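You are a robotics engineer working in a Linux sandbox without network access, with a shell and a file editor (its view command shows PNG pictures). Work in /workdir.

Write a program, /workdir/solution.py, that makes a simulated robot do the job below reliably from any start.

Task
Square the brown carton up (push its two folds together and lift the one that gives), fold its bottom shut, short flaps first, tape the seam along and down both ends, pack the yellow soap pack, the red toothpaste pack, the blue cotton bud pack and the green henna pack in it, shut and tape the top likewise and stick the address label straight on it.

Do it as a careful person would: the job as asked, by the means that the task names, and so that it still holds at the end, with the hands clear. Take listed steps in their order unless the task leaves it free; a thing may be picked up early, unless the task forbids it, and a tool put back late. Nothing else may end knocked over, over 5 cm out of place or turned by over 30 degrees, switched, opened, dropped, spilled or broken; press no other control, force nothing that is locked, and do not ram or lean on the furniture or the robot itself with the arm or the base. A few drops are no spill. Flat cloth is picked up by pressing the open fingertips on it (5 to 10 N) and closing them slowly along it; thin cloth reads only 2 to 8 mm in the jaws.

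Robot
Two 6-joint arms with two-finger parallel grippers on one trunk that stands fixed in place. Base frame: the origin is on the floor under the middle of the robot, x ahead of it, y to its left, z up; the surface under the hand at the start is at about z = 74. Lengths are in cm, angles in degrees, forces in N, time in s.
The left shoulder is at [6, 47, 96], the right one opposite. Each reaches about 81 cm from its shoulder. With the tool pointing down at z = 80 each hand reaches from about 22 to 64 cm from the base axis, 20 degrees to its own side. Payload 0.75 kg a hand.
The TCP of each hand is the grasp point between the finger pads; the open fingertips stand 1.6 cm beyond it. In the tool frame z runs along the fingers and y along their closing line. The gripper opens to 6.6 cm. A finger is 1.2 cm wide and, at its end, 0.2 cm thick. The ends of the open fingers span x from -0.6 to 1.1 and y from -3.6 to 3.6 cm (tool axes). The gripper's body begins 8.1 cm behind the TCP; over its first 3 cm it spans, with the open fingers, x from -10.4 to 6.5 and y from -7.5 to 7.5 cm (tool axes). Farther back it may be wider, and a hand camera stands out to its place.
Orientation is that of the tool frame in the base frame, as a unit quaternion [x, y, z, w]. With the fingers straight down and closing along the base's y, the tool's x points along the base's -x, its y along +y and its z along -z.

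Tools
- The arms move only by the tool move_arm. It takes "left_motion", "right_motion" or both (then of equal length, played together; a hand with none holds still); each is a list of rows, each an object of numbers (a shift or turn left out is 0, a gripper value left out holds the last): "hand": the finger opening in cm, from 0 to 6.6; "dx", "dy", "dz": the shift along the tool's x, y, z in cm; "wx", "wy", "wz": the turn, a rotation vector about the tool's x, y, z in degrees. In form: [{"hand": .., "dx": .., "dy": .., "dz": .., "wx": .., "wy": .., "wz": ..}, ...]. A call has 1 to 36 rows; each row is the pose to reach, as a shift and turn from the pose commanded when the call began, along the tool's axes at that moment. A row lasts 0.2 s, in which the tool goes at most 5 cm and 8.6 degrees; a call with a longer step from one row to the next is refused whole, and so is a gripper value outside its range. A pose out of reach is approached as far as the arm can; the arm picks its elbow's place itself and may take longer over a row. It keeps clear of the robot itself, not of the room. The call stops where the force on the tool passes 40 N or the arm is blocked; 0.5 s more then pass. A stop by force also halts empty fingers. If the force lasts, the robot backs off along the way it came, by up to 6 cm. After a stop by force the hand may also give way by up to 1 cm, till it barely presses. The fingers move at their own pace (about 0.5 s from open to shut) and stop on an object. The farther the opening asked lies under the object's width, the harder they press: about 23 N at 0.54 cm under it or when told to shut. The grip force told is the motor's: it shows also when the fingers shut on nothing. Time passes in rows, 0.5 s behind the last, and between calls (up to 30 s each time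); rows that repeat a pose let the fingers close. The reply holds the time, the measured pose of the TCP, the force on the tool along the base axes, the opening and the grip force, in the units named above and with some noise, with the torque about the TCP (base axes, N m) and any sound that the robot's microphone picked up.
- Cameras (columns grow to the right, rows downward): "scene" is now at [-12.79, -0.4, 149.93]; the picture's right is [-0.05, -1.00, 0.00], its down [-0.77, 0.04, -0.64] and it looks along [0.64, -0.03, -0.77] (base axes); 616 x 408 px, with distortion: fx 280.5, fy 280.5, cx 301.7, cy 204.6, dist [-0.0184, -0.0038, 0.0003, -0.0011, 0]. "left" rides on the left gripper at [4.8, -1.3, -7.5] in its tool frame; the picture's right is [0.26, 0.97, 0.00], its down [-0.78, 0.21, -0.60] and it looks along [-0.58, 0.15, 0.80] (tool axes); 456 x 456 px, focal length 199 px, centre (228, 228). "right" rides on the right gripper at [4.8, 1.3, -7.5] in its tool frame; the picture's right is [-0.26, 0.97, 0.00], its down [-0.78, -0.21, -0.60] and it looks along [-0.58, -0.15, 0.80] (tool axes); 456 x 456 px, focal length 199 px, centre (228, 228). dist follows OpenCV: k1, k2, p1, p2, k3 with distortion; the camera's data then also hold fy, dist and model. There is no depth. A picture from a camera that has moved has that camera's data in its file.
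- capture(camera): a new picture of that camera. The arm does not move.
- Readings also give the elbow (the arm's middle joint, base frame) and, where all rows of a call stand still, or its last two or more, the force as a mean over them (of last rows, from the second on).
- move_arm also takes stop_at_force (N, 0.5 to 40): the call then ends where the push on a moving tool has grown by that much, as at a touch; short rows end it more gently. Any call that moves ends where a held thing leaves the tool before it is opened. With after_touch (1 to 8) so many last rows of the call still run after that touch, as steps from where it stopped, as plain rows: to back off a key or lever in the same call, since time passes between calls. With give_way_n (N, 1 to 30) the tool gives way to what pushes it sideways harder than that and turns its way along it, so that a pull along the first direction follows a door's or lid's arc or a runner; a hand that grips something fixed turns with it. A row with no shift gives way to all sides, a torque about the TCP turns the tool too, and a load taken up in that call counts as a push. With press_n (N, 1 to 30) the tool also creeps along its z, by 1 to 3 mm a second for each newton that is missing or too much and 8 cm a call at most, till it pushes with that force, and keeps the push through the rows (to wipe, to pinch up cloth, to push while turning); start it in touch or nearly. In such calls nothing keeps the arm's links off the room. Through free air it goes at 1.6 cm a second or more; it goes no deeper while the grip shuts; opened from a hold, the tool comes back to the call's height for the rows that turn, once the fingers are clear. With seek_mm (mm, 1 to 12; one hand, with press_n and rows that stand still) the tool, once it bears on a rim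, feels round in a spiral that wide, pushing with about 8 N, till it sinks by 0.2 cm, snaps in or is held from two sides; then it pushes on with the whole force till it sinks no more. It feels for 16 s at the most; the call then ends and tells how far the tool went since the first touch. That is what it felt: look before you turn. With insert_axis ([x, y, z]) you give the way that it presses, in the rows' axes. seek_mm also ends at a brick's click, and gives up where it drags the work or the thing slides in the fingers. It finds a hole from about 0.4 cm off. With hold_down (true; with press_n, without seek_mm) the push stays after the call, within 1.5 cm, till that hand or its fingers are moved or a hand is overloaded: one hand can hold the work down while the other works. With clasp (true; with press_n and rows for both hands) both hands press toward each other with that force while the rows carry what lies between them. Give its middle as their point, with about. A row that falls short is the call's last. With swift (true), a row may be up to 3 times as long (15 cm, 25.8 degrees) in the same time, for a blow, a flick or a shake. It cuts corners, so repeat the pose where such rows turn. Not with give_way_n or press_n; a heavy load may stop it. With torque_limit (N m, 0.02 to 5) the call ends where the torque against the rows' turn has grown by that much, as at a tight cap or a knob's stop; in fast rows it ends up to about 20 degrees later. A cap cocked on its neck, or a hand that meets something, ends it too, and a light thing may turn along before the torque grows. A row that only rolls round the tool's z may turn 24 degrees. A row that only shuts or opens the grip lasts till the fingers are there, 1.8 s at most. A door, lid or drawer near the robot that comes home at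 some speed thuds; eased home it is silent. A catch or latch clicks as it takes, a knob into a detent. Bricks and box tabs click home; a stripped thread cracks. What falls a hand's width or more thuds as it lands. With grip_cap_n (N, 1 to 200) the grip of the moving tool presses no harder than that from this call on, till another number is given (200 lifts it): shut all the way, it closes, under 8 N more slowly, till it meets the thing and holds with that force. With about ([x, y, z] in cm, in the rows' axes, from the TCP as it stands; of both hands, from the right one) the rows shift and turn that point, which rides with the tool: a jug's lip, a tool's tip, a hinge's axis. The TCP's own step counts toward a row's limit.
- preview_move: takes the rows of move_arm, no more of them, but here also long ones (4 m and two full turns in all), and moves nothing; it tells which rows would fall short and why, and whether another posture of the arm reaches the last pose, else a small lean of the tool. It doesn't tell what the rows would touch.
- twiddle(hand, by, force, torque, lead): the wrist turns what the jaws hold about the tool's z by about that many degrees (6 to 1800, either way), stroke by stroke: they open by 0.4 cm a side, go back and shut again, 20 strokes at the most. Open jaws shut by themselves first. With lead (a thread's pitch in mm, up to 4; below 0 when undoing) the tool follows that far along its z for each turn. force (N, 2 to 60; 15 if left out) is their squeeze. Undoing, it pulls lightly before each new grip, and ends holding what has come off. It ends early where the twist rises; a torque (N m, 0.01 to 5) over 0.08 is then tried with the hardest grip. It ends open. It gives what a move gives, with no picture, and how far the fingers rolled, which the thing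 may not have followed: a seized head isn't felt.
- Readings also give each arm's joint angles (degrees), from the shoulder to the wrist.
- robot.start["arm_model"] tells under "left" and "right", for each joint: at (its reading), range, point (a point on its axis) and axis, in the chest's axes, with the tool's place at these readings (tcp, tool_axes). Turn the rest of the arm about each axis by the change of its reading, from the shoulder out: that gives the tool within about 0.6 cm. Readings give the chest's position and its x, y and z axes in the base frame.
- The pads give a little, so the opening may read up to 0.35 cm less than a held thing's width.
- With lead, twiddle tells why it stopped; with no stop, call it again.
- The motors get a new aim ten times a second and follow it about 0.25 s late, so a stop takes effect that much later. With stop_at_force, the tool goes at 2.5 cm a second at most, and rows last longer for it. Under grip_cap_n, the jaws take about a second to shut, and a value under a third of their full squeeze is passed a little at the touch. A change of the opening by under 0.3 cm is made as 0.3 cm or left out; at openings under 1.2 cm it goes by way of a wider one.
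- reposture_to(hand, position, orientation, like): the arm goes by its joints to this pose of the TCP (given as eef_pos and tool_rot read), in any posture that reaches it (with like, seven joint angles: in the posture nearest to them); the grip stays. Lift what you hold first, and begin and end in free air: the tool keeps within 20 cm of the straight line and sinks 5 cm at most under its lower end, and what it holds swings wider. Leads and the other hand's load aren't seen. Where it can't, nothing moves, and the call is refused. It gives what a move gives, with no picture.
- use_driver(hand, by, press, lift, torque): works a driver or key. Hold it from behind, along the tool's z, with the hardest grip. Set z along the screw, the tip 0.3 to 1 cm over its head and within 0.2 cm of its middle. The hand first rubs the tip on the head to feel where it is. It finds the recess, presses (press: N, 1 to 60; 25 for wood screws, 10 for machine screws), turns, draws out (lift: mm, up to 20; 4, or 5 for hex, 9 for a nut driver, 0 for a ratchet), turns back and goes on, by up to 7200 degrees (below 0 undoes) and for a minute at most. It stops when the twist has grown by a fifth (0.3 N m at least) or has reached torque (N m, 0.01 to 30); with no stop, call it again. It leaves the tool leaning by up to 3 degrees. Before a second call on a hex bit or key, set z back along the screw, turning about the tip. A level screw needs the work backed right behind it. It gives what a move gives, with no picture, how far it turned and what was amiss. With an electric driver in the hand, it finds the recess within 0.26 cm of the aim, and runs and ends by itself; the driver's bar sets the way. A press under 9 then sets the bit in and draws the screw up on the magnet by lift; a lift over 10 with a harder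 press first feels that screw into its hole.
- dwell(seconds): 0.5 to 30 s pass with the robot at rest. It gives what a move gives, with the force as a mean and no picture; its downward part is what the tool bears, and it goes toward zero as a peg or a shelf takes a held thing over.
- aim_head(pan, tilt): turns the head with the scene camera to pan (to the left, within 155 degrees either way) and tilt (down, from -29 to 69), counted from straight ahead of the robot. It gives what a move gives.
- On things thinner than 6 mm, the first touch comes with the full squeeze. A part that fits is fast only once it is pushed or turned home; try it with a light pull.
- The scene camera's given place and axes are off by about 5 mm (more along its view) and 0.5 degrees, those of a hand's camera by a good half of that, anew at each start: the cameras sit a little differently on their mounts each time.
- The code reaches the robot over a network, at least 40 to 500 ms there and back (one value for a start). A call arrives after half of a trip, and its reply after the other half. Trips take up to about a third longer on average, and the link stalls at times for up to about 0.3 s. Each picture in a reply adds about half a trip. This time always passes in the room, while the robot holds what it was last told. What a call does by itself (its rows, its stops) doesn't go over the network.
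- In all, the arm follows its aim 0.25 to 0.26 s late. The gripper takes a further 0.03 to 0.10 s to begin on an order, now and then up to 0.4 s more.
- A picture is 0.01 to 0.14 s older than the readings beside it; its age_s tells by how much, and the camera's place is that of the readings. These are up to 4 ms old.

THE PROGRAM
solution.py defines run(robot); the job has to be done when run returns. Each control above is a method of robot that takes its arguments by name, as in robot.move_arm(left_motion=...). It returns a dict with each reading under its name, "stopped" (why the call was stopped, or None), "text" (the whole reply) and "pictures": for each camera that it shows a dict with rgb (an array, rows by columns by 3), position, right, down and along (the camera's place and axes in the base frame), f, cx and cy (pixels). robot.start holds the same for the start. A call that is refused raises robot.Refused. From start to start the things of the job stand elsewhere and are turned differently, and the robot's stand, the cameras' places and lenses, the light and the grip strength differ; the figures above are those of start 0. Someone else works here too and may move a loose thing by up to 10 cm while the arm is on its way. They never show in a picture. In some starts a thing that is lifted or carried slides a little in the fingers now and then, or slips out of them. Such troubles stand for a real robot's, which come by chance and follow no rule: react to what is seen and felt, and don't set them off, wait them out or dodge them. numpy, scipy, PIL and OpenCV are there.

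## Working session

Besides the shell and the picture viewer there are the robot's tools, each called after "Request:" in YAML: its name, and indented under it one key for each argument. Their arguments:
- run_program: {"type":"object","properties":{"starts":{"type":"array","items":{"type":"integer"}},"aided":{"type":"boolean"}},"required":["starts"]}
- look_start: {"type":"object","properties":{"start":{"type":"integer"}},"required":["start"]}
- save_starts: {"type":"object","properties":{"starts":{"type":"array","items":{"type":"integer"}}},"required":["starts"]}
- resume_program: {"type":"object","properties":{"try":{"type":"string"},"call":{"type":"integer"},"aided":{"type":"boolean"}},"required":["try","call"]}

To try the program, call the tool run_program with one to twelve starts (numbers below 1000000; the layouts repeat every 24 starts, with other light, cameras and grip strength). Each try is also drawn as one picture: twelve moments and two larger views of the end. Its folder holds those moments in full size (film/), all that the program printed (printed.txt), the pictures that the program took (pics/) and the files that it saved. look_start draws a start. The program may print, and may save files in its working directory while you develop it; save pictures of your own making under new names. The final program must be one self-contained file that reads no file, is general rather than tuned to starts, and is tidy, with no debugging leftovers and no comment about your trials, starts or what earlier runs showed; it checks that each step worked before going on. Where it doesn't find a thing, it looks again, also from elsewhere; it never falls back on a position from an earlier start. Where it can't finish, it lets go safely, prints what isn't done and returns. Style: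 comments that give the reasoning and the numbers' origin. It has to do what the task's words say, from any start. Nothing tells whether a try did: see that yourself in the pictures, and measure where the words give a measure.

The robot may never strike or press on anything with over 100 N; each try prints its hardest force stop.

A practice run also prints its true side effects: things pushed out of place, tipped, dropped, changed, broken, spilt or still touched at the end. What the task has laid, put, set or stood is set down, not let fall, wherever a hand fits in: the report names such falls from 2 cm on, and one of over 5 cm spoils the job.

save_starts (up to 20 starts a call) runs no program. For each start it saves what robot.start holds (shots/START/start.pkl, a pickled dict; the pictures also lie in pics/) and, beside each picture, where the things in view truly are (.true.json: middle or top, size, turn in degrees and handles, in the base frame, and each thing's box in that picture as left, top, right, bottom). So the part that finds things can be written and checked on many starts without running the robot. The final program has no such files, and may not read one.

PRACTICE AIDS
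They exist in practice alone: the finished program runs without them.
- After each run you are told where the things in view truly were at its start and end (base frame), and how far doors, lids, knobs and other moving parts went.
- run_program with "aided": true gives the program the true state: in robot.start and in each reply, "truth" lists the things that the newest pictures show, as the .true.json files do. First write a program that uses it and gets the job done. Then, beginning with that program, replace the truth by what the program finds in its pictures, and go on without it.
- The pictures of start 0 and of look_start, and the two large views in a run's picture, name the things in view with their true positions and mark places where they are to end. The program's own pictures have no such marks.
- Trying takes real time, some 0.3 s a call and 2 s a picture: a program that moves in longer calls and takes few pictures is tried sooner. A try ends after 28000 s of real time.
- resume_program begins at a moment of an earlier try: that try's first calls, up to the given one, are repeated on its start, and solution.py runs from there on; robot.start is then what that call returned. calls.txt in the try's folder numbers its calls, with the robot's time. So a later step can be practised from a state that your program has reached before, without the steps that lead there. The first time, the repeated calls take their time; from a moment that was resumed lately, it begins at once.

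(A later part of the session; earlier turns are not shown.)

```bash
cd /workdir && cat src/core.py
```

```text
import copy
import math
from contextlib import suppress
from functools import partial
import numpy as np
import cv2
from scipy.spatial.transform import Rotation as Rot
from scipy.optimize import least_squares, minimize

UP = np.array([0.0, 0.0, 1.0])
SHOULDER = {"left": np.array([6.0, 47.0, 96.0]), "right": np.array([6.0, -47.0, 96.0])}
SIDE = {"left": 1.0, "right": -1.0}


def vec(*a):
    return np.array(a, float)


def unit(v):
    v = np.asarray(v, float)
    return v / np.linalg.norm(v)


def sin(deg):
    return math.sin(math.radians(deg))


def cos(deg):
    return math.cos(math.radians(deg))


def wrap(deg, period=360):
    return (deg + period / 2) % period - period / 2


def azimuth(v):
    return math.degrees(math.atan2(v[1], v[0]))


def level(v):
    return v * vec(1, 1, 0)


def turn(axis, deg):
    return rotation(unit(axis) * deg)


def rotation(degrees):
    """The matrix of a rotation vector."""
    return cv2.Rodrigues(np.radians(degrees))[0]


def heading(deg):
    return vec(math.cos(math.radians(deg)), math.sin(math.radians(deg)), 0)


def frame_zy(z, y):
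    """Tool axes with the fingers along z and their closing line as near y as can be."""
    z = unit(z)
    y = unit(np.asarray(y, float) - z * np.dot(y, z))
    return np.column_stack([np.cross(y, z), y, z])


def aim(toward, dip, roll=0.0):
    """Tool axes: fingers toward the azimuth, dip degrees under the level, closing level at roll 0
    (the hand's camera is then under the fingers)."""
    h = heading(toward)
    z = h * math.cos(math.radians(dip)) - UP * math.sin(math.radians(dip))
    return frame_zy(z, np.cross(UP, h)) @ turn([0, 0, 1], roll)


def angle_between(Ra, Rb):
    return math.degrees(Rot.from_matrix(Ra.T @ Rb).magnitude())


# Link lengths and joint ranges as in robot.start["arm_model"]; the wrist's three axes meet.
UPPER, FORE, HAND, CRANK = 30.58, 30.0, 20.0, 11.23
JOINT_LO = vec(-175, -104, 2, -175, -105, -175)
JOINT_HI = vec(175, 70, 178, 175, 126, 175)


def arm_postures(side, p, R):
    """Joint angles (wrist plain, wrist flipped) that give the pose, or the nearest one in reach, and the reach to spare in cm."""
    w = p - HAND * R[:, 2] - SHOULDER[side]
    az = math.degrees(math.atan2(w[1], w[0]))
    d = np.linalg.norm(w)
    spare = UPPER + FORE - d
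    d = min(d, UPPER + FORE - 0.3)
    bend = math.degrees(math.acos(np.clip((d * d - UPPER ** 2 - FORE ** 2) / (2 * UPPER * FORE), -1, 1)))
    lead = math.degrees(math.atan2(FORE * math.sin(math.radians(bend)), UPPER + FORE * math.cos(math.radians(bend))))
    q2 = math.degrees(math.atan2(math.hypot(w[0], w[1]), w[2])) - lead - CRANK
    q3 = bend + CRANK
    M = aim(az, q2 + q3 - 90).T @ R
    a, b, c = Rot.from_matrix(M).as_euler("ZYZ", degrees=True)
    s = -SIDE[side]
    return [vec(s * az, q2, q3, s * wrap(a + k), sign * b, s * wrap(c + k)) for k, sign in ((0, 1), (180, -1))], spare


def posture(side, p, R, near=None, margin=0.0):
    """The joint angles for a pose that lie nearest to the given ones, within the joints' ranges."""
    both, spare = arm_postures(side, p, R)
    fit = [q for q in both if (q > JOINT_LO + margin).all() and (q < JOINT_HI - margin).all()]
    if spare < margin - 4 or not fit:
        raise OutOfReach(f"the {side} hand can't reach {np.round(p)}")
    return fit[0] if near is None else min(fit, key=lambda q: np.abs(q - near).sum())


def leeway(side, poses):
    """For the wrist plain and flipped: the joint angles at the first pose, and how many degrees the
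    joints keep from their stops on the way through all."""
    q = np.array([arm_postures(side, w[0], w[1])[0] for w in poses])
    q = np.unwrap(q, period=360, axis=0)
    return [(q[0, k], np.minimum(q[:, k] - JOINT_LO, JOINT_HI - q[:, k]).min()) for k in (0, 1)]


def ease(side, poses):
    """How many degrees the joints keep from their stops, and the wrist from straight, on the way through the poses."""
    bent = min(abs(arm_postures(side, *pose[:2])[0][0][4]) for pose in poses)
    return min(bent, max(room for _, room in leeway(side, poses)))


def posture_for(side, poses, near):
    """The nearest posture at the first pose, unless the other leaves clearly more room for the rest."""
    posture(side, *poses[0][:2])
    return min(leeway(side, poses), key=lambda w: np.abs(w[0] - near).sum() + 100 * max(0, 12 - w[1]))[0]


class Trouble(Exception):
    """A step did not go as planned."""


class OutOfReach(Trouble):
    pass


class Arms:
    """Turns paths in the base frame into move_arm rows. Each joint's reading is off by a fixed offset. The
    joints are soft too: each trails its aim by its friction and sags by a slowly changing bias. Either
    makes a centimetre or more at the hand, so the rows allow for all three."""

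    FRICTION = vec(0.15, 0.5, 0.45, 0.4, 0.3, 0.3)      # degrees, half the gap between coming from either side

    def __init__(self, robot):
        self.robot = robot
        self.last = robot.start
        self.offset = {side: np.zeros(6) for side in SIDE}      # true joint angles less their readings
        self.cmd = {side: self.pose(side) for side in SIDE}     # where each hand is meant to be
        self.sent = dict(self.cmd)                              # what the robot was told for that
        self.bias = {side: np.zeros(6) for side in SIDE}
        self.drag = {side: np.zeros(6) for side in SIDE}        # the way each joint last turned, -1 to 1
        self.loaded = False
        self.heard = ""

    def call(self, control, **arguments):
        try:
            self.last = control(**arguments)
        except self.robot.Refused as refusal:
            raise Trouble(refusal) from None

    def reading(self, side):
        return vec(*self.last[side + "_eef_pos"]), Rot.from_quat(self.last[side + "_tool_rot"]).as_matrix()

    def pose(self, side):
        return arm_chain(side, self.angles(side, self.reading(side)) + self.offset[side])[:2]

    def correct(self, side, offset):
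        self.cmd[side] = arm_chain(side, self.angles(side, self.cmd[side]) + offset - self.offset[side])[:2]
        self.offset[side] = offset

    def joints(self, side):
        return np.delete(vec(*self.last[side + "_joint angles"]), 2)

    def opening(self, side):
        return self.last[side + "_opening"]

    def angles(self, side, pose, near=None):
        return posture(side, *pose[:2], near=self.joints(side) if near is None else near, margin=-20)

    def lead(self, side, q0, q1):
        """The pose to ask for, so that the joints go from q0 to q1."""
        self.drag[side] = np.clip(self.drag[side] + (q1 - q0) / 0.15, -1, 1)
        return arm_chain(side, q1 - self.offset[side] - self.bias[side] + self.FRICTION * self.drag[side])[:2]

    def trim(self, side):
        """Learns the bias from a hand that hangs free."""
        lag = self.angles(side, self.reading(side)) - self.angles(side, self.sent[side])
        self.bias[side] = np.clip(lag + self.FRICTION * self.drag[side], -4, 4)

    def play(self, paths, **options):
        """paths: {side: [(p, R, opening), ...]}, one entry a row. Returns why it stopped, or None."""
        n = max(len(path) for path in paths.values())
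        paths = {side: path + path[-1:] * (n - len(path)) for side, path in paths.items()}
        done = min(n, 36)
        motions, ends = {}, {}
        for side, path in paths.items():
            p0, R0 = self.sent[side]
            q = self.angles(side, self.cmd[side])
            motions[side + "_motion"] = rows = []
            for row in path[:done]:
                q, before = self.angles(side, row, q), q
                p, R = ends[side] = self.lead(side, before, q)
                shift, swing = R0.T @ (p - p0), Rot.from_matrix(R0.T @ R).as_rotvec(degrees=True)
                rows.append(dict(zip(("dx", "dy", "dz", "wx", "wy", "wz"), map(float, (*shift, *swing)))))
                if row[2] is not None:
                    rows[-1]["hand"] = float(row[2])
        self.call(self.robot.move_arm, **motions, **options)
        self.heard += str(self.last.get("heard", ""))
        why = self.last["stopped"] or next((key for key in self.last if "out of reach" in key), None)
        idle = {side: self.cmd[side] for side in SIDE if side not in paths}
        # A stop takes the aims of both hands back to where they are, also that of one that only presses.
        for side in SIDE if self.last["stopped"] else paths:
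            self.cmd[side], self.sent[side] = (self.pose(side), self.reading(side)) if why else (paths[side][done - 1][:2], ends[side])
        # Card that slides off the fingers is told as a lost load, and rows can't lead through a straight wrist.
        slid, straight = "left the tool" in str(why) and not self.loaded, "this posture" in str(self.last.get(why))
        if slid or straight:
            done = 1 + min(range(done), key=lambda k: sum(
                np.linalg.norm(path[k][0] - self.cmd[side][0]) + angle_between(path[k][1], self.cmd[side][1]) / 5
                for side, path in paths.items()))
            if straight:
                side = why.split()[0]
                done = next((k + 1 for k in range(done, n) if abs(self.angles(side, paths[side][k])[4]) > 10), n)
                self.repost(side, posture(side, *paths[side][done - 1][:2], near=self.joints(side)))
            why = self.go(step=1.5, swing=3, options=options, **idle, **{side: path[done - 1] for side, path in paths.items()})
        if why or done == n:
            return why
        return self.play({side: path[done:] for side, path in paths.items()}, **options)

    def travel(self, then={}, **goals):
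        """Through free air by the joints, so that the wrist never has to spin round a straight line.
        then: the poses that are to follow; the wrist arrives in the posture that can go through them."""
        ways = {}
        for side, (p, R, *grip) in goals.items():
            q0 = self.angles(side, self.cmd[side])
            q1 = posture_for(side, [(p, R)] + then.get(side, []), q0)
            fine = [arm_chain(side, q0 + (q1 - q0) * k)[:2] for k in np.linspace(0, 1, 21)]
            n = 20 * max(max(np.linalg.norm(a[0] - b[0]) / 3.5, angle_between(a[1], b[1]) / 7) for a, b in zip(fine, fine[1:]))
            n = max(1, math.ceil(max(n, np.abs(q1 - q0).max() / 12)))
            # The first row is short, as it also takes up the change of lead.
            ways[side] = [(q0 + (q1 - q0) * i / n, grip[0] if grip else None) for i in (0.2, *range(1, n + 1))]
        rows = lambda side, way: [(*arm_chain(side, q)[:2], grip) for q, grip in way]
        straight = lambda step: abs(step[0][4]) < 14
        while any(ways.values()):
            # Rows can't lead through a straight wrist, where two of its axes fall together.
            bent = {side: next((i for i, step in enumerate(way) if straight(step)), len(way)) for side, way in ways.items()}
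            if any(bent.values()):
                why = self.play({side: rows(side, ways[side][:n]) for side, n in bent.items() if n})
                if why:
                    return why
            for side, n in bent.items():
                way = ways[side]
                if n < len(way):
                    n = next((i for i in range(n, len(way)) if not straight(way[i]) or i > n + 5), len(way) - 1)
                    self.repost(side, way[n][0])
                ways[side] = way[n + 1:]
        for side in goals:
            self.trim(side)
        return None

    def repost(self, side, q):
        p, R = self.lead(side, self.joints(side), q)
        self.call(self.robot.reposture_to, hand=side, position=p.tolist(), like=np.insert(q, 2, 0).tolist(),
                  orientation=Rot.from_matrix(R).as_quat().tolist())
        self.cmd[side], self.sent[side] = arm_chain(side, q)[:2], (p, R)

    def go(self, step=3.0, swing=6.5, hold=0, options={}, **goals):
        """Straight moves through the waypoints (p, R[, opening]) of each hand, in step with each other."""
        goals = {side: goal if isinstance(goal, list) else [goal] for side, goal in goals.items()}
        paths = {side: [] for side in goals}
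        at = {side: self.cmd[side] for side in goals}
        for k in range(max(len(goal) for goal in goals.values())):
            leg = {side: (*goal[min(k, len(goal) - 1)], None)[:3] for side, goal in goals.items()}
            n = max(1, math.ceil(max(max(np.linalg.norm(p - at[side][0]) / step, angle_between(at[side][1], R) / swing)
                                     for side, (p, R, _) in leg.items())))
            for side, (p, R, grip) in leg.items():
                p0, R0 = at[side]
                w = Rot.from_matrix(R0.T @ R).as_rotvec(degrees=True)
                # A long first row is split, as it also takes up the change of lead.
                split = [0.2] if k == 0 and step > 1.5 else []
                paths[side] += [(p0 + (p - p0) * i / n, R0 @ rotation(w * i / n), grip)
                                for i in (*split, *range(1, n + 1))]
                at[side] = (p, R)
        return self.play({side: path + path[-1:] * hold for side, path in paths.items()}, **options)

    def wait(self, seconds):
        self.call(self.robot.dwell, seconds=seconds)

    def picture(self, camera):
        return self.robot.capture(camera=camera)["pictures"][camera]


def arm_chain(side, q):
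    """The TCP's pose at these joint angles, and each joint's (point, axis)."""
    s = -SIDE[side]
    az = s * q[0]
    h, across = heading(az), heading(az + 90)
    lean = math.radians(q[1] + CRANK)
    elbow = SHOULDER[side] + UPPER * (h * math.sin(lean) + UP * math.cos(lean))
    R3 = aim(az, q[1] + q[2] - 90)
    wrist = elbow + FORE * R3[:, 2]
    R4 = R3 @ turn([0, 0, 1], s * q[3])
    R = R4 @ turn([0, 1, 0], q[4]) @ turn([0, 0, 1], s * q[5])
    joints = [(SHOULDER[side], s * UP), (SHOULDER[side], across), (elbow, across),
              (wrist, s * R3[:, 2]), (wrist, R4[:, 1]), (wrist, s * R[:, 2])]
    return wrist + HAND * R[:, 2], R, joints


def jacobian(side, q):
    """TCP shift (cm) and turn (rad) for a radian of each joint."""
    p, _, joints = arm_chain(side, q)
    return np.array([np.r_[np.cross(a, p - o), a] for o, a in joints]).T
```

```bash
cd /workdir && sed -n 1,440p src/job.py
```

```text
# ---------------------------------------------------------------- the job

TIP = vec(0.25, 0, 1.6)              # the middle of the fingers' ends, in the tool frame
NO_FORCE = vec(0, 0, 0)
STIFFNESS = vec(50, 260, 230, 60, 150, 10)      # of the joints in N m/rad, from their lag under known loads
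PARK = {side: (vec(40, 46 * SIDE[side], 104), aim(0, 65)) for side in SIDE}    # clear of the scene camera's view
GUN_GRIP = vec(-4.3, -1.56, -0.3)
END = LENGTH / 2 + CARD + 1.5        # from the carton's middle to the roller's on an end wall
# For the left hand: the fingers' azimuth, dip and roll, and the camera's distance. They turn all joints widely.
VIEWPOINTS = ((-90, 40, 135, 28), (-70, 25, 180, 28), (-110, 55, 0, 28), (-45, 70, 45, 28), (-45, 70, -90, 22))
OWN_FLAP = {"left": LEFT, "right": RIGHT}


def crease_torque(angle, rest):
    """N cm that bend a long flap from its rest to that angle: friction, then a spring that yields after 27 degrees."""
    return 6 + 1.2 * min(angle - rest, 0.28 * angle + 19.4)


def together(steps):
    """A list of {side: pose} as {side: list of poses}."""
    return {side: [step[side] for step in steps] for side in steps[0]}


def within_reach(side, points, R, axis, most=45, spare=3.0):
    """R turned about the axis by the least angle that brings all fingertip points well within reach."""
    def to_spare(deg):
        Q = turn(axis, deg) @ R
        return min(arm_postures(side, p - Q @ TIP, Q)[1] for p in points)
    angles = sorted(range(-most, most + 1), key=abs)
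    return turn(axis, next((a for a in angles if to_spare(a) >= spare), None) or
                (0 if to_spare(0) >= spare else max(angles, key=to_spare))) @ R


def upturned_heading(yaw, poses):
    """With the hand upside down and pointing straight away from its shoulder, the right wrist is at its stop.
    Gives the heading nearest to yaw, and right of it, at which poses(heading) leave the wrist 8 degrees."""
    return next((h for h in yaw - np.arange(20)
                 if all(-167 < arm_postures("right", *pose[:2])[0][0][3] < 0 for pose in poses(h))), yaw - 20)


def gun_axes(along, pitch):
    """The gun's axes when it is drawn toward that azimuth, its handle raised by pitch ahead of the roller."""
    d = heading(along)
    x, y = -cos(pitch) * d - sin(pitch) * UP, -sin(pitch) * d + cos(pitch) * UP
    return np.column_stack([x, y, np.cross(x, y)])


class Job:
    def __init__(self, robot):
        self.robot = robot
        self.arms = Arms(robot)
        self.eyes = Eyes(self.arms)
        self.box = self.gun_home = self.pack_home = None
        self.turned = None                  # how the carton would stand if a turn under way came to its end

    # ------------------------------------------------------------ moving

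    def touch(self, side, point, R, force=NO_FORCE, grip=None, at=TIP):
        """The command that puts a point of the hand there and lets it push with that force. The force
        readings are mostly friction, but the joints are springs, so a force is a known lead of the command."""
        q = posture(side, point - R @ at, R, near=self.arms.joints(side), margin=-10)
        J = jacobian(side, q)
        torque = (J[:3].T @ force + J[3:].T @ np.cross(R @ at, force)) / 100
        return (*arm_chain(side, q + np.degrees(torque / STIFFNESS))[:2], grip)

    def where(self, side, at=TIP):
        p, R = self.arms.pose(side)
        return p + R @ at

    def go(self, **how):
        why = self.arms.go(**how)
        if why:
            raise Trouble(why)

    def travel(self, **how):
        why = self.arms.travel(**how)
        if why:
            raise Trouble(why)

    def shifted(self, side, by, grip=None):
        return self.arms.cmd[side][0] + by, self.arms.cmd[side][1], grip

    def off(self, side, *moves, grip=None):
        """Waypoints that ease a pressing hand back to where it is, and move it on from there."""
        p, R = self.arms.pose(side)
        return [(p + by, R, grip) for by in (0, *moves)]

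    def settle(self, side, within=0.15):
        """Brings a free hand the last millimetres to where it is meant to be."""
        for _ in range(2):
            if np.linalg.norm(self.arms.pose(side)[0] - self.arms.cmd[side][0]) > within:
                self.arms.trim(side)
                self.go(step=1, **{side: self.arms.cmd[side]})

    def jaws(self, side, opening, rows=3):
        self.go(step=1, hold=rows - 1, **{side: (*self.arms.cmd[side], opening)})

    def park(self, *sides):
        self.travel(**{side: PARK[side] for side in sides or SIDE})

    def look(self, expected=None, *loose):
        """Finds the carton, as expected or as it was before. loose: the flaps that may have moved."""
        expected = expected or self.box
        others = [box for box in (self.box, self.turned) if box and box.stance != expected.stance]
        self.box, self.turned = self.eyes.carton(expected, loose, *others), None
        return self.box

    def find(self, side, what, finder):
        """Looks for a thing with the scene camera, and again with the arm on that side elsewhere."""
        for shift in ((0, 0, 0), (-4, 0, 16), (-14, 8 * SIDE[side], 4)):
            if any(shift):
                self.travel(**{side: (PARK[side][0] + shift, PARK[side][1])})
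            found = finder()
            if found:
                return found
        raise Trouble(f"the {what} is not to be seen")

    def approach(self, side, what, finder, hand):
        """Brings a hand over a thing, guided by its own camera, and gives the thing's place.
        hand(place, height) is the hand's pose that high over it."""
        for attempt in range(4):
            place = self.find(side, what, finder)
            self.travel(**{side: hand(place, 11)})
            place = finder(place)
            if place:
                self.go(**{side: [hand(place, 11), hand(place, 4)]})
                place = finder(place)
            if place:
                self.go(step=1.5, **{side: hand(place, 3)})
                self.settle(side)
                return place
            self.go(**{side: self.shifted(side, 6 * UP)})
            self.park(side)
        raise Trouble(f"the {what} is not to be found from close by")

    def confirm(self):
        """Someone may have moved the carton while the hands were on their way."""
        if not self.eyes.still_there(self.box):
            raise Trouble("the carton has been moved")

    def attempts(self, what, done, step, tries=3):
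        """Repeats a step until the picture after it shows it done."""
        for attempt in range(tries):
            if done():
                return
            try:
                step(attempt)
            except Trouble as trouble:
                print(f"{what}: {trouble}")
                self.withdraw()
                self.look(self.box, *(() if self.box.stance == LYING else range(4)))
        if not done():
            raise Trouble(f"{what} did not work")

    def withdraw(self):
        for attempt in range(3):
            try:
                return self.clear_hands()
            except Trouble as trouble:
                print(f"withdrawing: {trouble}")
        raise Trouble("the hands can't get clear")

    def clear_hands(self):
        """Lets go of the carton, puts back what a hand holds, and parks the hands."""
        gun = self.arms.loaded and not self.pack_home and self.arms.opening("right") > 1.5
        pack = self.pack_home and self.arms.opening("left") > 2.5
        self.arms.loaded = bool(gun or pack)
        if gun:
            # The left hand keeps its hold on the carton until the tape has parted.
            at = self.where("right", self.roller) - self.box.top
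            out = math.copysign(2.5, at @ self.box.u) * self.box.u * (at[2] < 1)
            self.arms.go(step=1, right=self.off("right", out, out + max(9 - at[2], 0) * UP))
        # Both hands ease off together, or the other would shoot the carton away.
        self.arms.go(step=0.7, **{side: self.arms.pose(side) for side in SIDE})
        if pack:
            self.put_pack_back()
        for side in ["left"] if gun else SIDE:
            p, R = self.arms.pose(side)
            if p[2] < 101:
                self.arms.go(step=1, hold=2, **{side: (p, R, 3 if 0.3 < self.arms.opening(side) < 3 else None)})
                back = p - 4 * R[:, 2] + 2 * UP
                self.arms.go(**{side: [(back, R), (vec(back[0], back[1] + 4 * SIDE[side], max(back[2], 101)), R)]})
            self.arms.travel(**{side: PARK[side]})
        if gun:
            self.put_gun_back()
        self.pack_home = None

    # ------------------------------------------------------------ the steps

    def calibrate(self):
        """Each hand's camera looks at the flat carton from five sides."""
        for attempt in range(3):
            box = self.eyes.flat_carton()
            middle = box.corners().mean((0, 1))
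            shots = [self.eyes.shot("scene")]
            for side, s in SIDE.items():
                origin, axes = self.eyes.mount[side]
                for toward, dip, roll, distance in VIEWPOINTS:
                    R = aim(s * toward, dip, s * roll)
                    # The fingers hide the picture's lower half.
                    p = middle - R @ (origin + distance * axes @ unit([0, -0.15, 1]))
                    try:
                        self.travel(**{side: (p, R, 6.6)})
                    except OutOfReach:
                        continue
                    self.arms.wait(0.5)
                    shots.append(self.eyes.shot(side))
                self.park(side)
            if self.eyes.flat_carton().near(box, 0.5, 2) and self.eyes.calibrate(shots, box) > 0.65:
                return
        raise Trouble("the cameras don't agree on where the carton is")

    def survey(self):
        self.arms.call(self.robot.aim_head, pan=0, tilt=48)
        self.park()
        self.calibrate()
        edge = self.eyes.table_edge()
        packs = [self.find("left", name, partial(self.eyes.pack, name)) for name in PACKS]
        packs_side = min((centre + block(0, *size) @ turn(UP, yaw).T)[:, 1].min() for centre, yaw, size in packs)
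        # The hands press on the carton 7.5 cm from its middle, and that point must lie over the table.
        # Nearer than 39 cm, the hand cameras would meet the robot's own platform.
        x = max(39.0, edge + 7.5)
        far = x - 39
        # The left hand needs 7.5 cm between its fold and the packs; the gun's board leaves no more on the right.
        self.flat_place = Carton(LYING, max(34.0, edge + 7), min(packs_side - 18.5, 6), -90, corner=2)
        self.stand_place = Carton(INVERTED, x, -5, -90)
        # The gun reaches both end walls only with the carton to the right, its far end turned right too.
        self.tape_place = dict(x=x, y=-11 - 0.2 * far, yaw=-32 - 0.8 * far)
        # The left hand reaches down into the carton only if it stands near the middle.
        self.pack_place = dict(x=x, y=-2.5 + 0.75 * far, yaw=-20)
        # The right wrist bends far enough to lay the label only if the seam points straight ahead.
        self.label_place = dict(x=42.5, y=-8, yaw=0)
        self.box = self.eyes.flat_carton()

    def square_up(self):
        def step(attempt):
            if self.box.corner > 12:
                return self.overbend()
            if not self.box.near(self.flat_place, 1, 4):
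                self.slide_flat()
            if self.box.corner <= 12 and self.box.near(self.flat_place, 1.5, 6):
                self.lift_fold(attempt)
        self.attempts("squaring the carton up", lambda: self.box.corner > 83, step, tries=9)

    def slide_flat(self):
        """Draws the flat carton to where the hands have room beside both its folds."""
        def hands(box, height, force, lead=NO_FORCE):
            middle = vec(box.x, box.y, TABLE) + WIDTH / 2 * box.u
            poses = {}
            for side, s in SIDE.items():
                point = middle - s * 12 * box.u + (1.1 - 0.05 * s + height) * UP
                R = aim(box.yaw + 90 - 90 * s, dips[side])
                poses[side] = self.touch(side, point, R, lead - force * UP, 5)
            return poses
        dips = {}
        for side, s in SIDE.items():
            point = vec(self.box.x, self.box.y, TABLE + 6) + (WIDTH / 2 - s * 12) * self.box.u
            R = within_reach(side, [point], aim(self.box.yaw + 90 - 90 * s, 80), self.box.n, most=30)
            dips[side] = math.degrees(math.atan2(-R[2, 2], s * R[:, 2] @ self.box.u))
        start, goal = self.box, self.flat_place
        self.travel(**hands(start, 5, 0))
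        self.confirm()
        self.go(step=0.7, **hands(start, 0, 4))
        # The drag on the table is about 1.5 N for each hand.
        lead = 1.5 * unit(level(goal.centre - start.centre))
        self.go(step=1, swing=3, **together([hands(start.between(goal, k), 0, 4, lead) for k in (0.5, 1)]))
        self.go(step=1.5, **{side: self.off(side, 9 * UP) for side in SIDE})
        self.park()
        self.look(goal)

    def lift_fold(self, attempt):
        """Pushes the two folds together and lifts the right one. The carton opens only if the push goes through
        its creases, to about 2 mm. The left jaws are ajar so that, with one fingertip on the table, the other
        is at that height. The right crease is 0.9 cm up, and the right hand is set to it by its readings."""
        box = self.box
        u = box.u
        left = lambda point, force=NO_FORCE: self.touch("left", point, aim(box.yaw, 63, -90), force, 0.5)
        right = lambda point, force=NO_FORCE, dip=64: self.touch("right", point, aim(box.yaw + 180, dip, 90), force, 0)
        # The left fingers come down 0.8 cm clear of their fold, on its near part, where the arms are stiffer.
        stop = vec(box.x, box.y, TABLE + 0.2) - (LENGTH / 2 + 1.25) * u - 2.5 * box.n
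        span, height = LENGTH + WIDTH + 0.7, TABLE + (0.8, 0.92, 0.7)[attempt % 3]
        facing = lambda gap: level(stop + (span + gap) * u) + height * UP
        self.travel(left=left(stop + 5 * UP), right=right(facing(1.7) + 5 * UP))
        self.confirm()
        self.go(step=0.7, left=left(stop + 0.5 * UP), right=right(facing(1.7) + 0.3 * UP))
        self.settle("left")
        self.go(step=0.3, left=left(stop, -6 * UP), right=right(facing(1.4)))
        stop, error = self.where("left"), 0
        for gap in (1.2, 1, 0.8, 0.4, 0.1):
            error += 0.8 * (self.where("right")[2] - height)
            self.go(step=0.3, right=right(facing(gap) - error * UP))
        fold, harder = facing(0) - error * UP, min(1.1 + 0.1 * attempt, 1.45)
        self.go(step=0.5, left=left(stop, 11 * harder * u - 6 * UP), right=right(fold, -11 * harder * u))
        stop, fold = self.where("left"), self.where("right")
        # The push that the creases need falls fast as the carton opens.
        for angle, push, dip in ((6, 11, 64), (10, 10, 65), (16, 7, 67), (25, 4, 70), (40, 3, 70), (60, 2, 70), (74, 2, 70)):
            point = (fold + WIDTH * ((cos(angle) - 1) * u + (sin(angle) - sin(2)) * UP)
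                     - 1.5 * np.clip((angle - 25) / 35, 0, 1) * UP)
            self.go(step=1, swing=5, left=left(stop, harder * push * u - 4 * UP),
                    right=right(point, -harder * push * u + (3 if angle < 45 else 1) * UP, dip))
            # By now the folds should have come 1.8 cm nearer to each other.
            if angle == 40 and math.dist(self.where("left"), self.where("right")) > math.dist(stop, fold) - 0.7:
                self.go(step=1, right=[right(fold + 5 * UP, -4 * u), right(fold, -4 * u)])
                raise Trouble("the carton came up flat")
        self.arms.wait(2)
        self.go(step=1, left=self.off("left"), right=self.shifted("right", 9 * u))
        self.go(step=2, left=self.off("left", -2 * u + 3 * UP, -4 * u + 14 * UP),
                right=[self.shifted("right", 2 * u + UP), self.shifted("right", 3 * u + 8 * UP)])
        self.park()
        self.look(box.but(corner=27))

    def overbend(self):
        """The creases spring back by about 44 degrees, so the carton is bent on to their stop at 135.
        The raised fold rides between the open right fingers, and the left ones keep the carton from sliding."""
        box = self.box
        u = box.u
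        foot = vec(box.x, box.y, TABLE + CARD) - LENGTH / 2 * u
        room = np.clip(foot[1] - 1.5, 0, 11)

        def fold(angle, shift):
            return (foot + (LENGTH + shift) * u + WIDTH * (cos(angle) * u + sin(angle) * UP)
                    + CARD * (UP + math.tan(math.radians(min(angle, 100) / 2)) * u))

        def stop(shift, dip, gap=0.0, height=0.7, force=0):
            return self.touch("left", foot + (shift - 0.6 - gap) * u + height * UP, aim(box.yaw, dip, -90), force * u, 0)

        def groove(angle, shift, dip, push, press):
            """With the jaws 4 cm open, the fold touches the upper finger and the wall the lower one's end.
            push turns the wall; press runs along it, and gives the carton its grip on the table."""
            wall, slope = cos(angle) * u + sin(angle) * UP, max(angle, dip)
            point = (fold(angle, shift) - 4 * cos(dip) / sin(slope) * (cos(slope) * u + sin(slope) * UP)
                     + 2 * cos(dip) * UP - (2 * sin(dip) + 0.5) * u)
            force = push * (cos(angle) * UP - sin(angle) * u) + (angle < 70) * UP - press * (wall if angle < 125 else UP)
            return self.touch("right", point, aim(box.yaw + 180, dip, 90), force, 4)

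        R = aim(box.yaw + 180, 55, 90)
        dip = np.interp(box.corner, (45, 90), (61, 45))
        beside = lambda depth: self.touch("right", fold(box.corner, 0) + depth * R[:, 2], R, grip=6)
        self.travel(then=dict(left=[stop(0, dip), stop(room, 52), stop(room, 45)]), left=stop(0, dip, 2, 12), right=beside(-8))
        self.confirm()
        self.go(step=1.5, left=[stop(0, dip, 1.2, 0.8), stop(0, dip)], right=[beside(-2), beside(2.5)])
        # The creases take about 5 N. The left hand stays until the wall leans on it, for the table's friction
        # holds the carton only from about 95 degrees on.
        for angle, share, left_dip, push, press in ((box.corner + 6, 0, dip, 2, 0), (45, 0.2, 61, 3, 0), (60, 0.5, 60, 4, 1),
                                                    (75, 0.8, 54, 4.5, 3), (90, 1, 45, 5, 8), (102, 1, 44, 5, 13)):
            if angle >= box.corner + 6:
                self.go(step=1, swing=5, left=stop(share * room, left_dip, force=push), right=groove(angle, share * room, 55, push, press))
        self.arms.wait(2)
        before = self.where("right")
        self.go(step=1, left=self.off("left", -2 * u + UP, -3 * u + 4.5 * UP, -12 * u + 16 * UP))
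        if np.linalg.norm(self.where("right") - before) > 1.2:
            raise Trouble("the carton slid away")
        for angle, dip, push, press in ((110, 55, 4, 11), (122, 60, 3, 6), (139, 70, 2, 2), (115, 60, 1, 0), (90, 55, 0, 0)):
            self.go(step=1, swing=5, hold=25 * (angle > 135), right=groove(angle, room, dip, push, press))
        self.go(step=1.5, right=self.shifted("right", 8 * u + 6 * UP))
        self.park()
        self.look(box.but(x=box.x + room * u[0], y=box.y + room * u[1], corner=91))

    def stand_up(self):
        """Clasps the end walls and turns the carton bottom up: the two left fingers turn it, and it pivots
        on the closed right ones."""
        def step(attempt):
            start, goal = self.box, self.stand_place.but(corner=self.box.corner)

            def hands(k, force, gap=0.0, lift=0.0):
                yaw = start.yaw + k * (goal.yaw - start.yaw)
                u = heading(yaw)
                v, n = (turn(u, -90 * k) @ w for w in (heading(yaw + 90), UP))
                c = start.centre + k * (goal.centre - start.centre)
                c[2] = TABLE + (WIDTH / 2 + CARD) * cos(90 * k) + (RIM_LONG + FLAP) * sin(90 * k) + lift
                turning = np.column_stack([v, n, u]) @ turn([0, 1, 0], 20 * k)
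                return dict(left=self.touch("left", c - (11.8 + gap) * u + 2 * n, turning, force * u, 6.6),
                            right=self.touch("right", c + (11.8 + gap) * u + 2 * n, aim(yaw + 180, 30), -force * u, 0))
            # The clasp creeps about 2 cm under the carton's weight, hence the 4 cm of lift.
            way = together([hands(k, 8, lift=4) for k in np.linspace(0, 1, 10)])
            self.travel(then=way, **hands(0, 0, 3, 9))
            self.confirm()
            self.go(**hands(0, 0, 2.2))
            self.go(step=1, **hands(0, 8))
            self.turned = goal
            self.go(step=1.5, swing=5, **way)
            self.go(step=0.7, **hands(1, 8))
            self.go(step=1, **hands(1, 0, 3))
            self.go(**hands(1, 0, 8, 10))
            self.park()
            self.look(goal)
        self.attempts("standing the carton up", lambda: self.box.stance == INVERTED, step)

    def straddle(self, box, side, out, height, grip, lean=0):
        """A hand pointing down over an end wall, one finger inside it and one outside. It stands left of
        the middle, so that its camera fits between the long flaps, and leans toward its own shoulder."""
        R = turn(box.u, -SIDE[side] * lean) @ frame_zy(-UP, -box.u)
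        point = box.centre - SIDE[side] * (11.2 + out) * box.u + (RIM_SHORT + height) * UP + 2.4 * box.n
        return self.touch(side, point, R, grip=grip)

    # Out from the wall and up from its rim: the inner finger sweeps the flap in and then down.
    SWEEP = ((5.5, 5), (2, 4.6), (0, 3), (-0.3, 0.5), (0, -2.2))

    def fold_bottom_short_flaps(self):
        """Pinches each short flap flat against its wall, and slides the carton to the taping place in that
        grip. The flaps then spring back to under level; any higher, the long ones would jam on their edges."""
        def step(attempt):
            start, goal = self.box, self.box.but(**self.tape_place)
            hands = lambda k, *how: {side: self.straddle(start.between(goal, k), side, *how) for side in SIDE}
            way = together([hands(k, 0, -2.2, 0.6) for k in np.linspace(0, 1, 8)])
            self.travel(then=way, **hands(0, 7, 9, 6.6))
            self.confirm()
            self.go(step=1, **together([hands(0, out, height, 6.6) for out, height in self.SWEEP]))
            self.go(hold=2, **hands(0, 0, -2.2, 0.6))
            self.go(step=1, swing=4, hold=10, **way)
            self.go(step=1.5, **together([hands(1, 0, -2.2, grip) for grip in (2, 4, 6)] + [hands(1, 0, 2.5, 6, 10)]))
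            self.go(**hands(1, 1, 12, 6, 32))
            self.park()
            self.look(goal.but(flaps=(106, 106, 0, 0)), NEAR, FAR)
        self.attempts("folding the short flaps", lambda: min(self.box.flaps[:2]) > 80, step)

    def shift_to(self, place):
        """Slides the carton to that place, clasped by its long walls. The right hand is open, and its two
        fingers set the carton's direction."""
        def step(attempt):
            start, goal = self.box, self.box.but(**place)
            overhang = FLAP * sin(max(0, -min(start.flaps[2:])))
            # Low, to pass under flaps that are spread; else steep, so that the hand camera clears the gun.
            height, dips = (1.3, (28, 38)) if overhang > 2 else (0 if start.stance == INVERTED else 2.3, (40, 30, 58))

            def hands(k, force, gap=0.0, lift=0.0):
                box = start.between(goal, k)
                middle, out = box.centre + (height + lift) * UP, (8.25 + gap) * box.n
                return dict(left=self.touch("left", middle + out, aim(box.yaw - 60, min(dip, 33)), -force * box.n, 0),
                            right=self.touch("right", middle - out, aim(box.yaw + 90, dip), force * box.n, 6.6))
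            for dip in (*dips, dips[0]):
                way = together([hands(k, 8) for k in np.linspace(0, 1, 7)])
                if ease("right", way["right"] + [hands(k, 0, 3.5, 8)["right"] for k in (1, 0)]) > 10:
                    break
            self.travel(then=way, **hands(0, 0, 3.5 + overhang, 11 + 4 * (start.stance == INVERTED)))
            self.confirm()
            self.go(**together([hands(0, 0, 3 + overhang), hands(0, 0, 2.5)]))
            self.go(step=1, **hands(0, 8))
```

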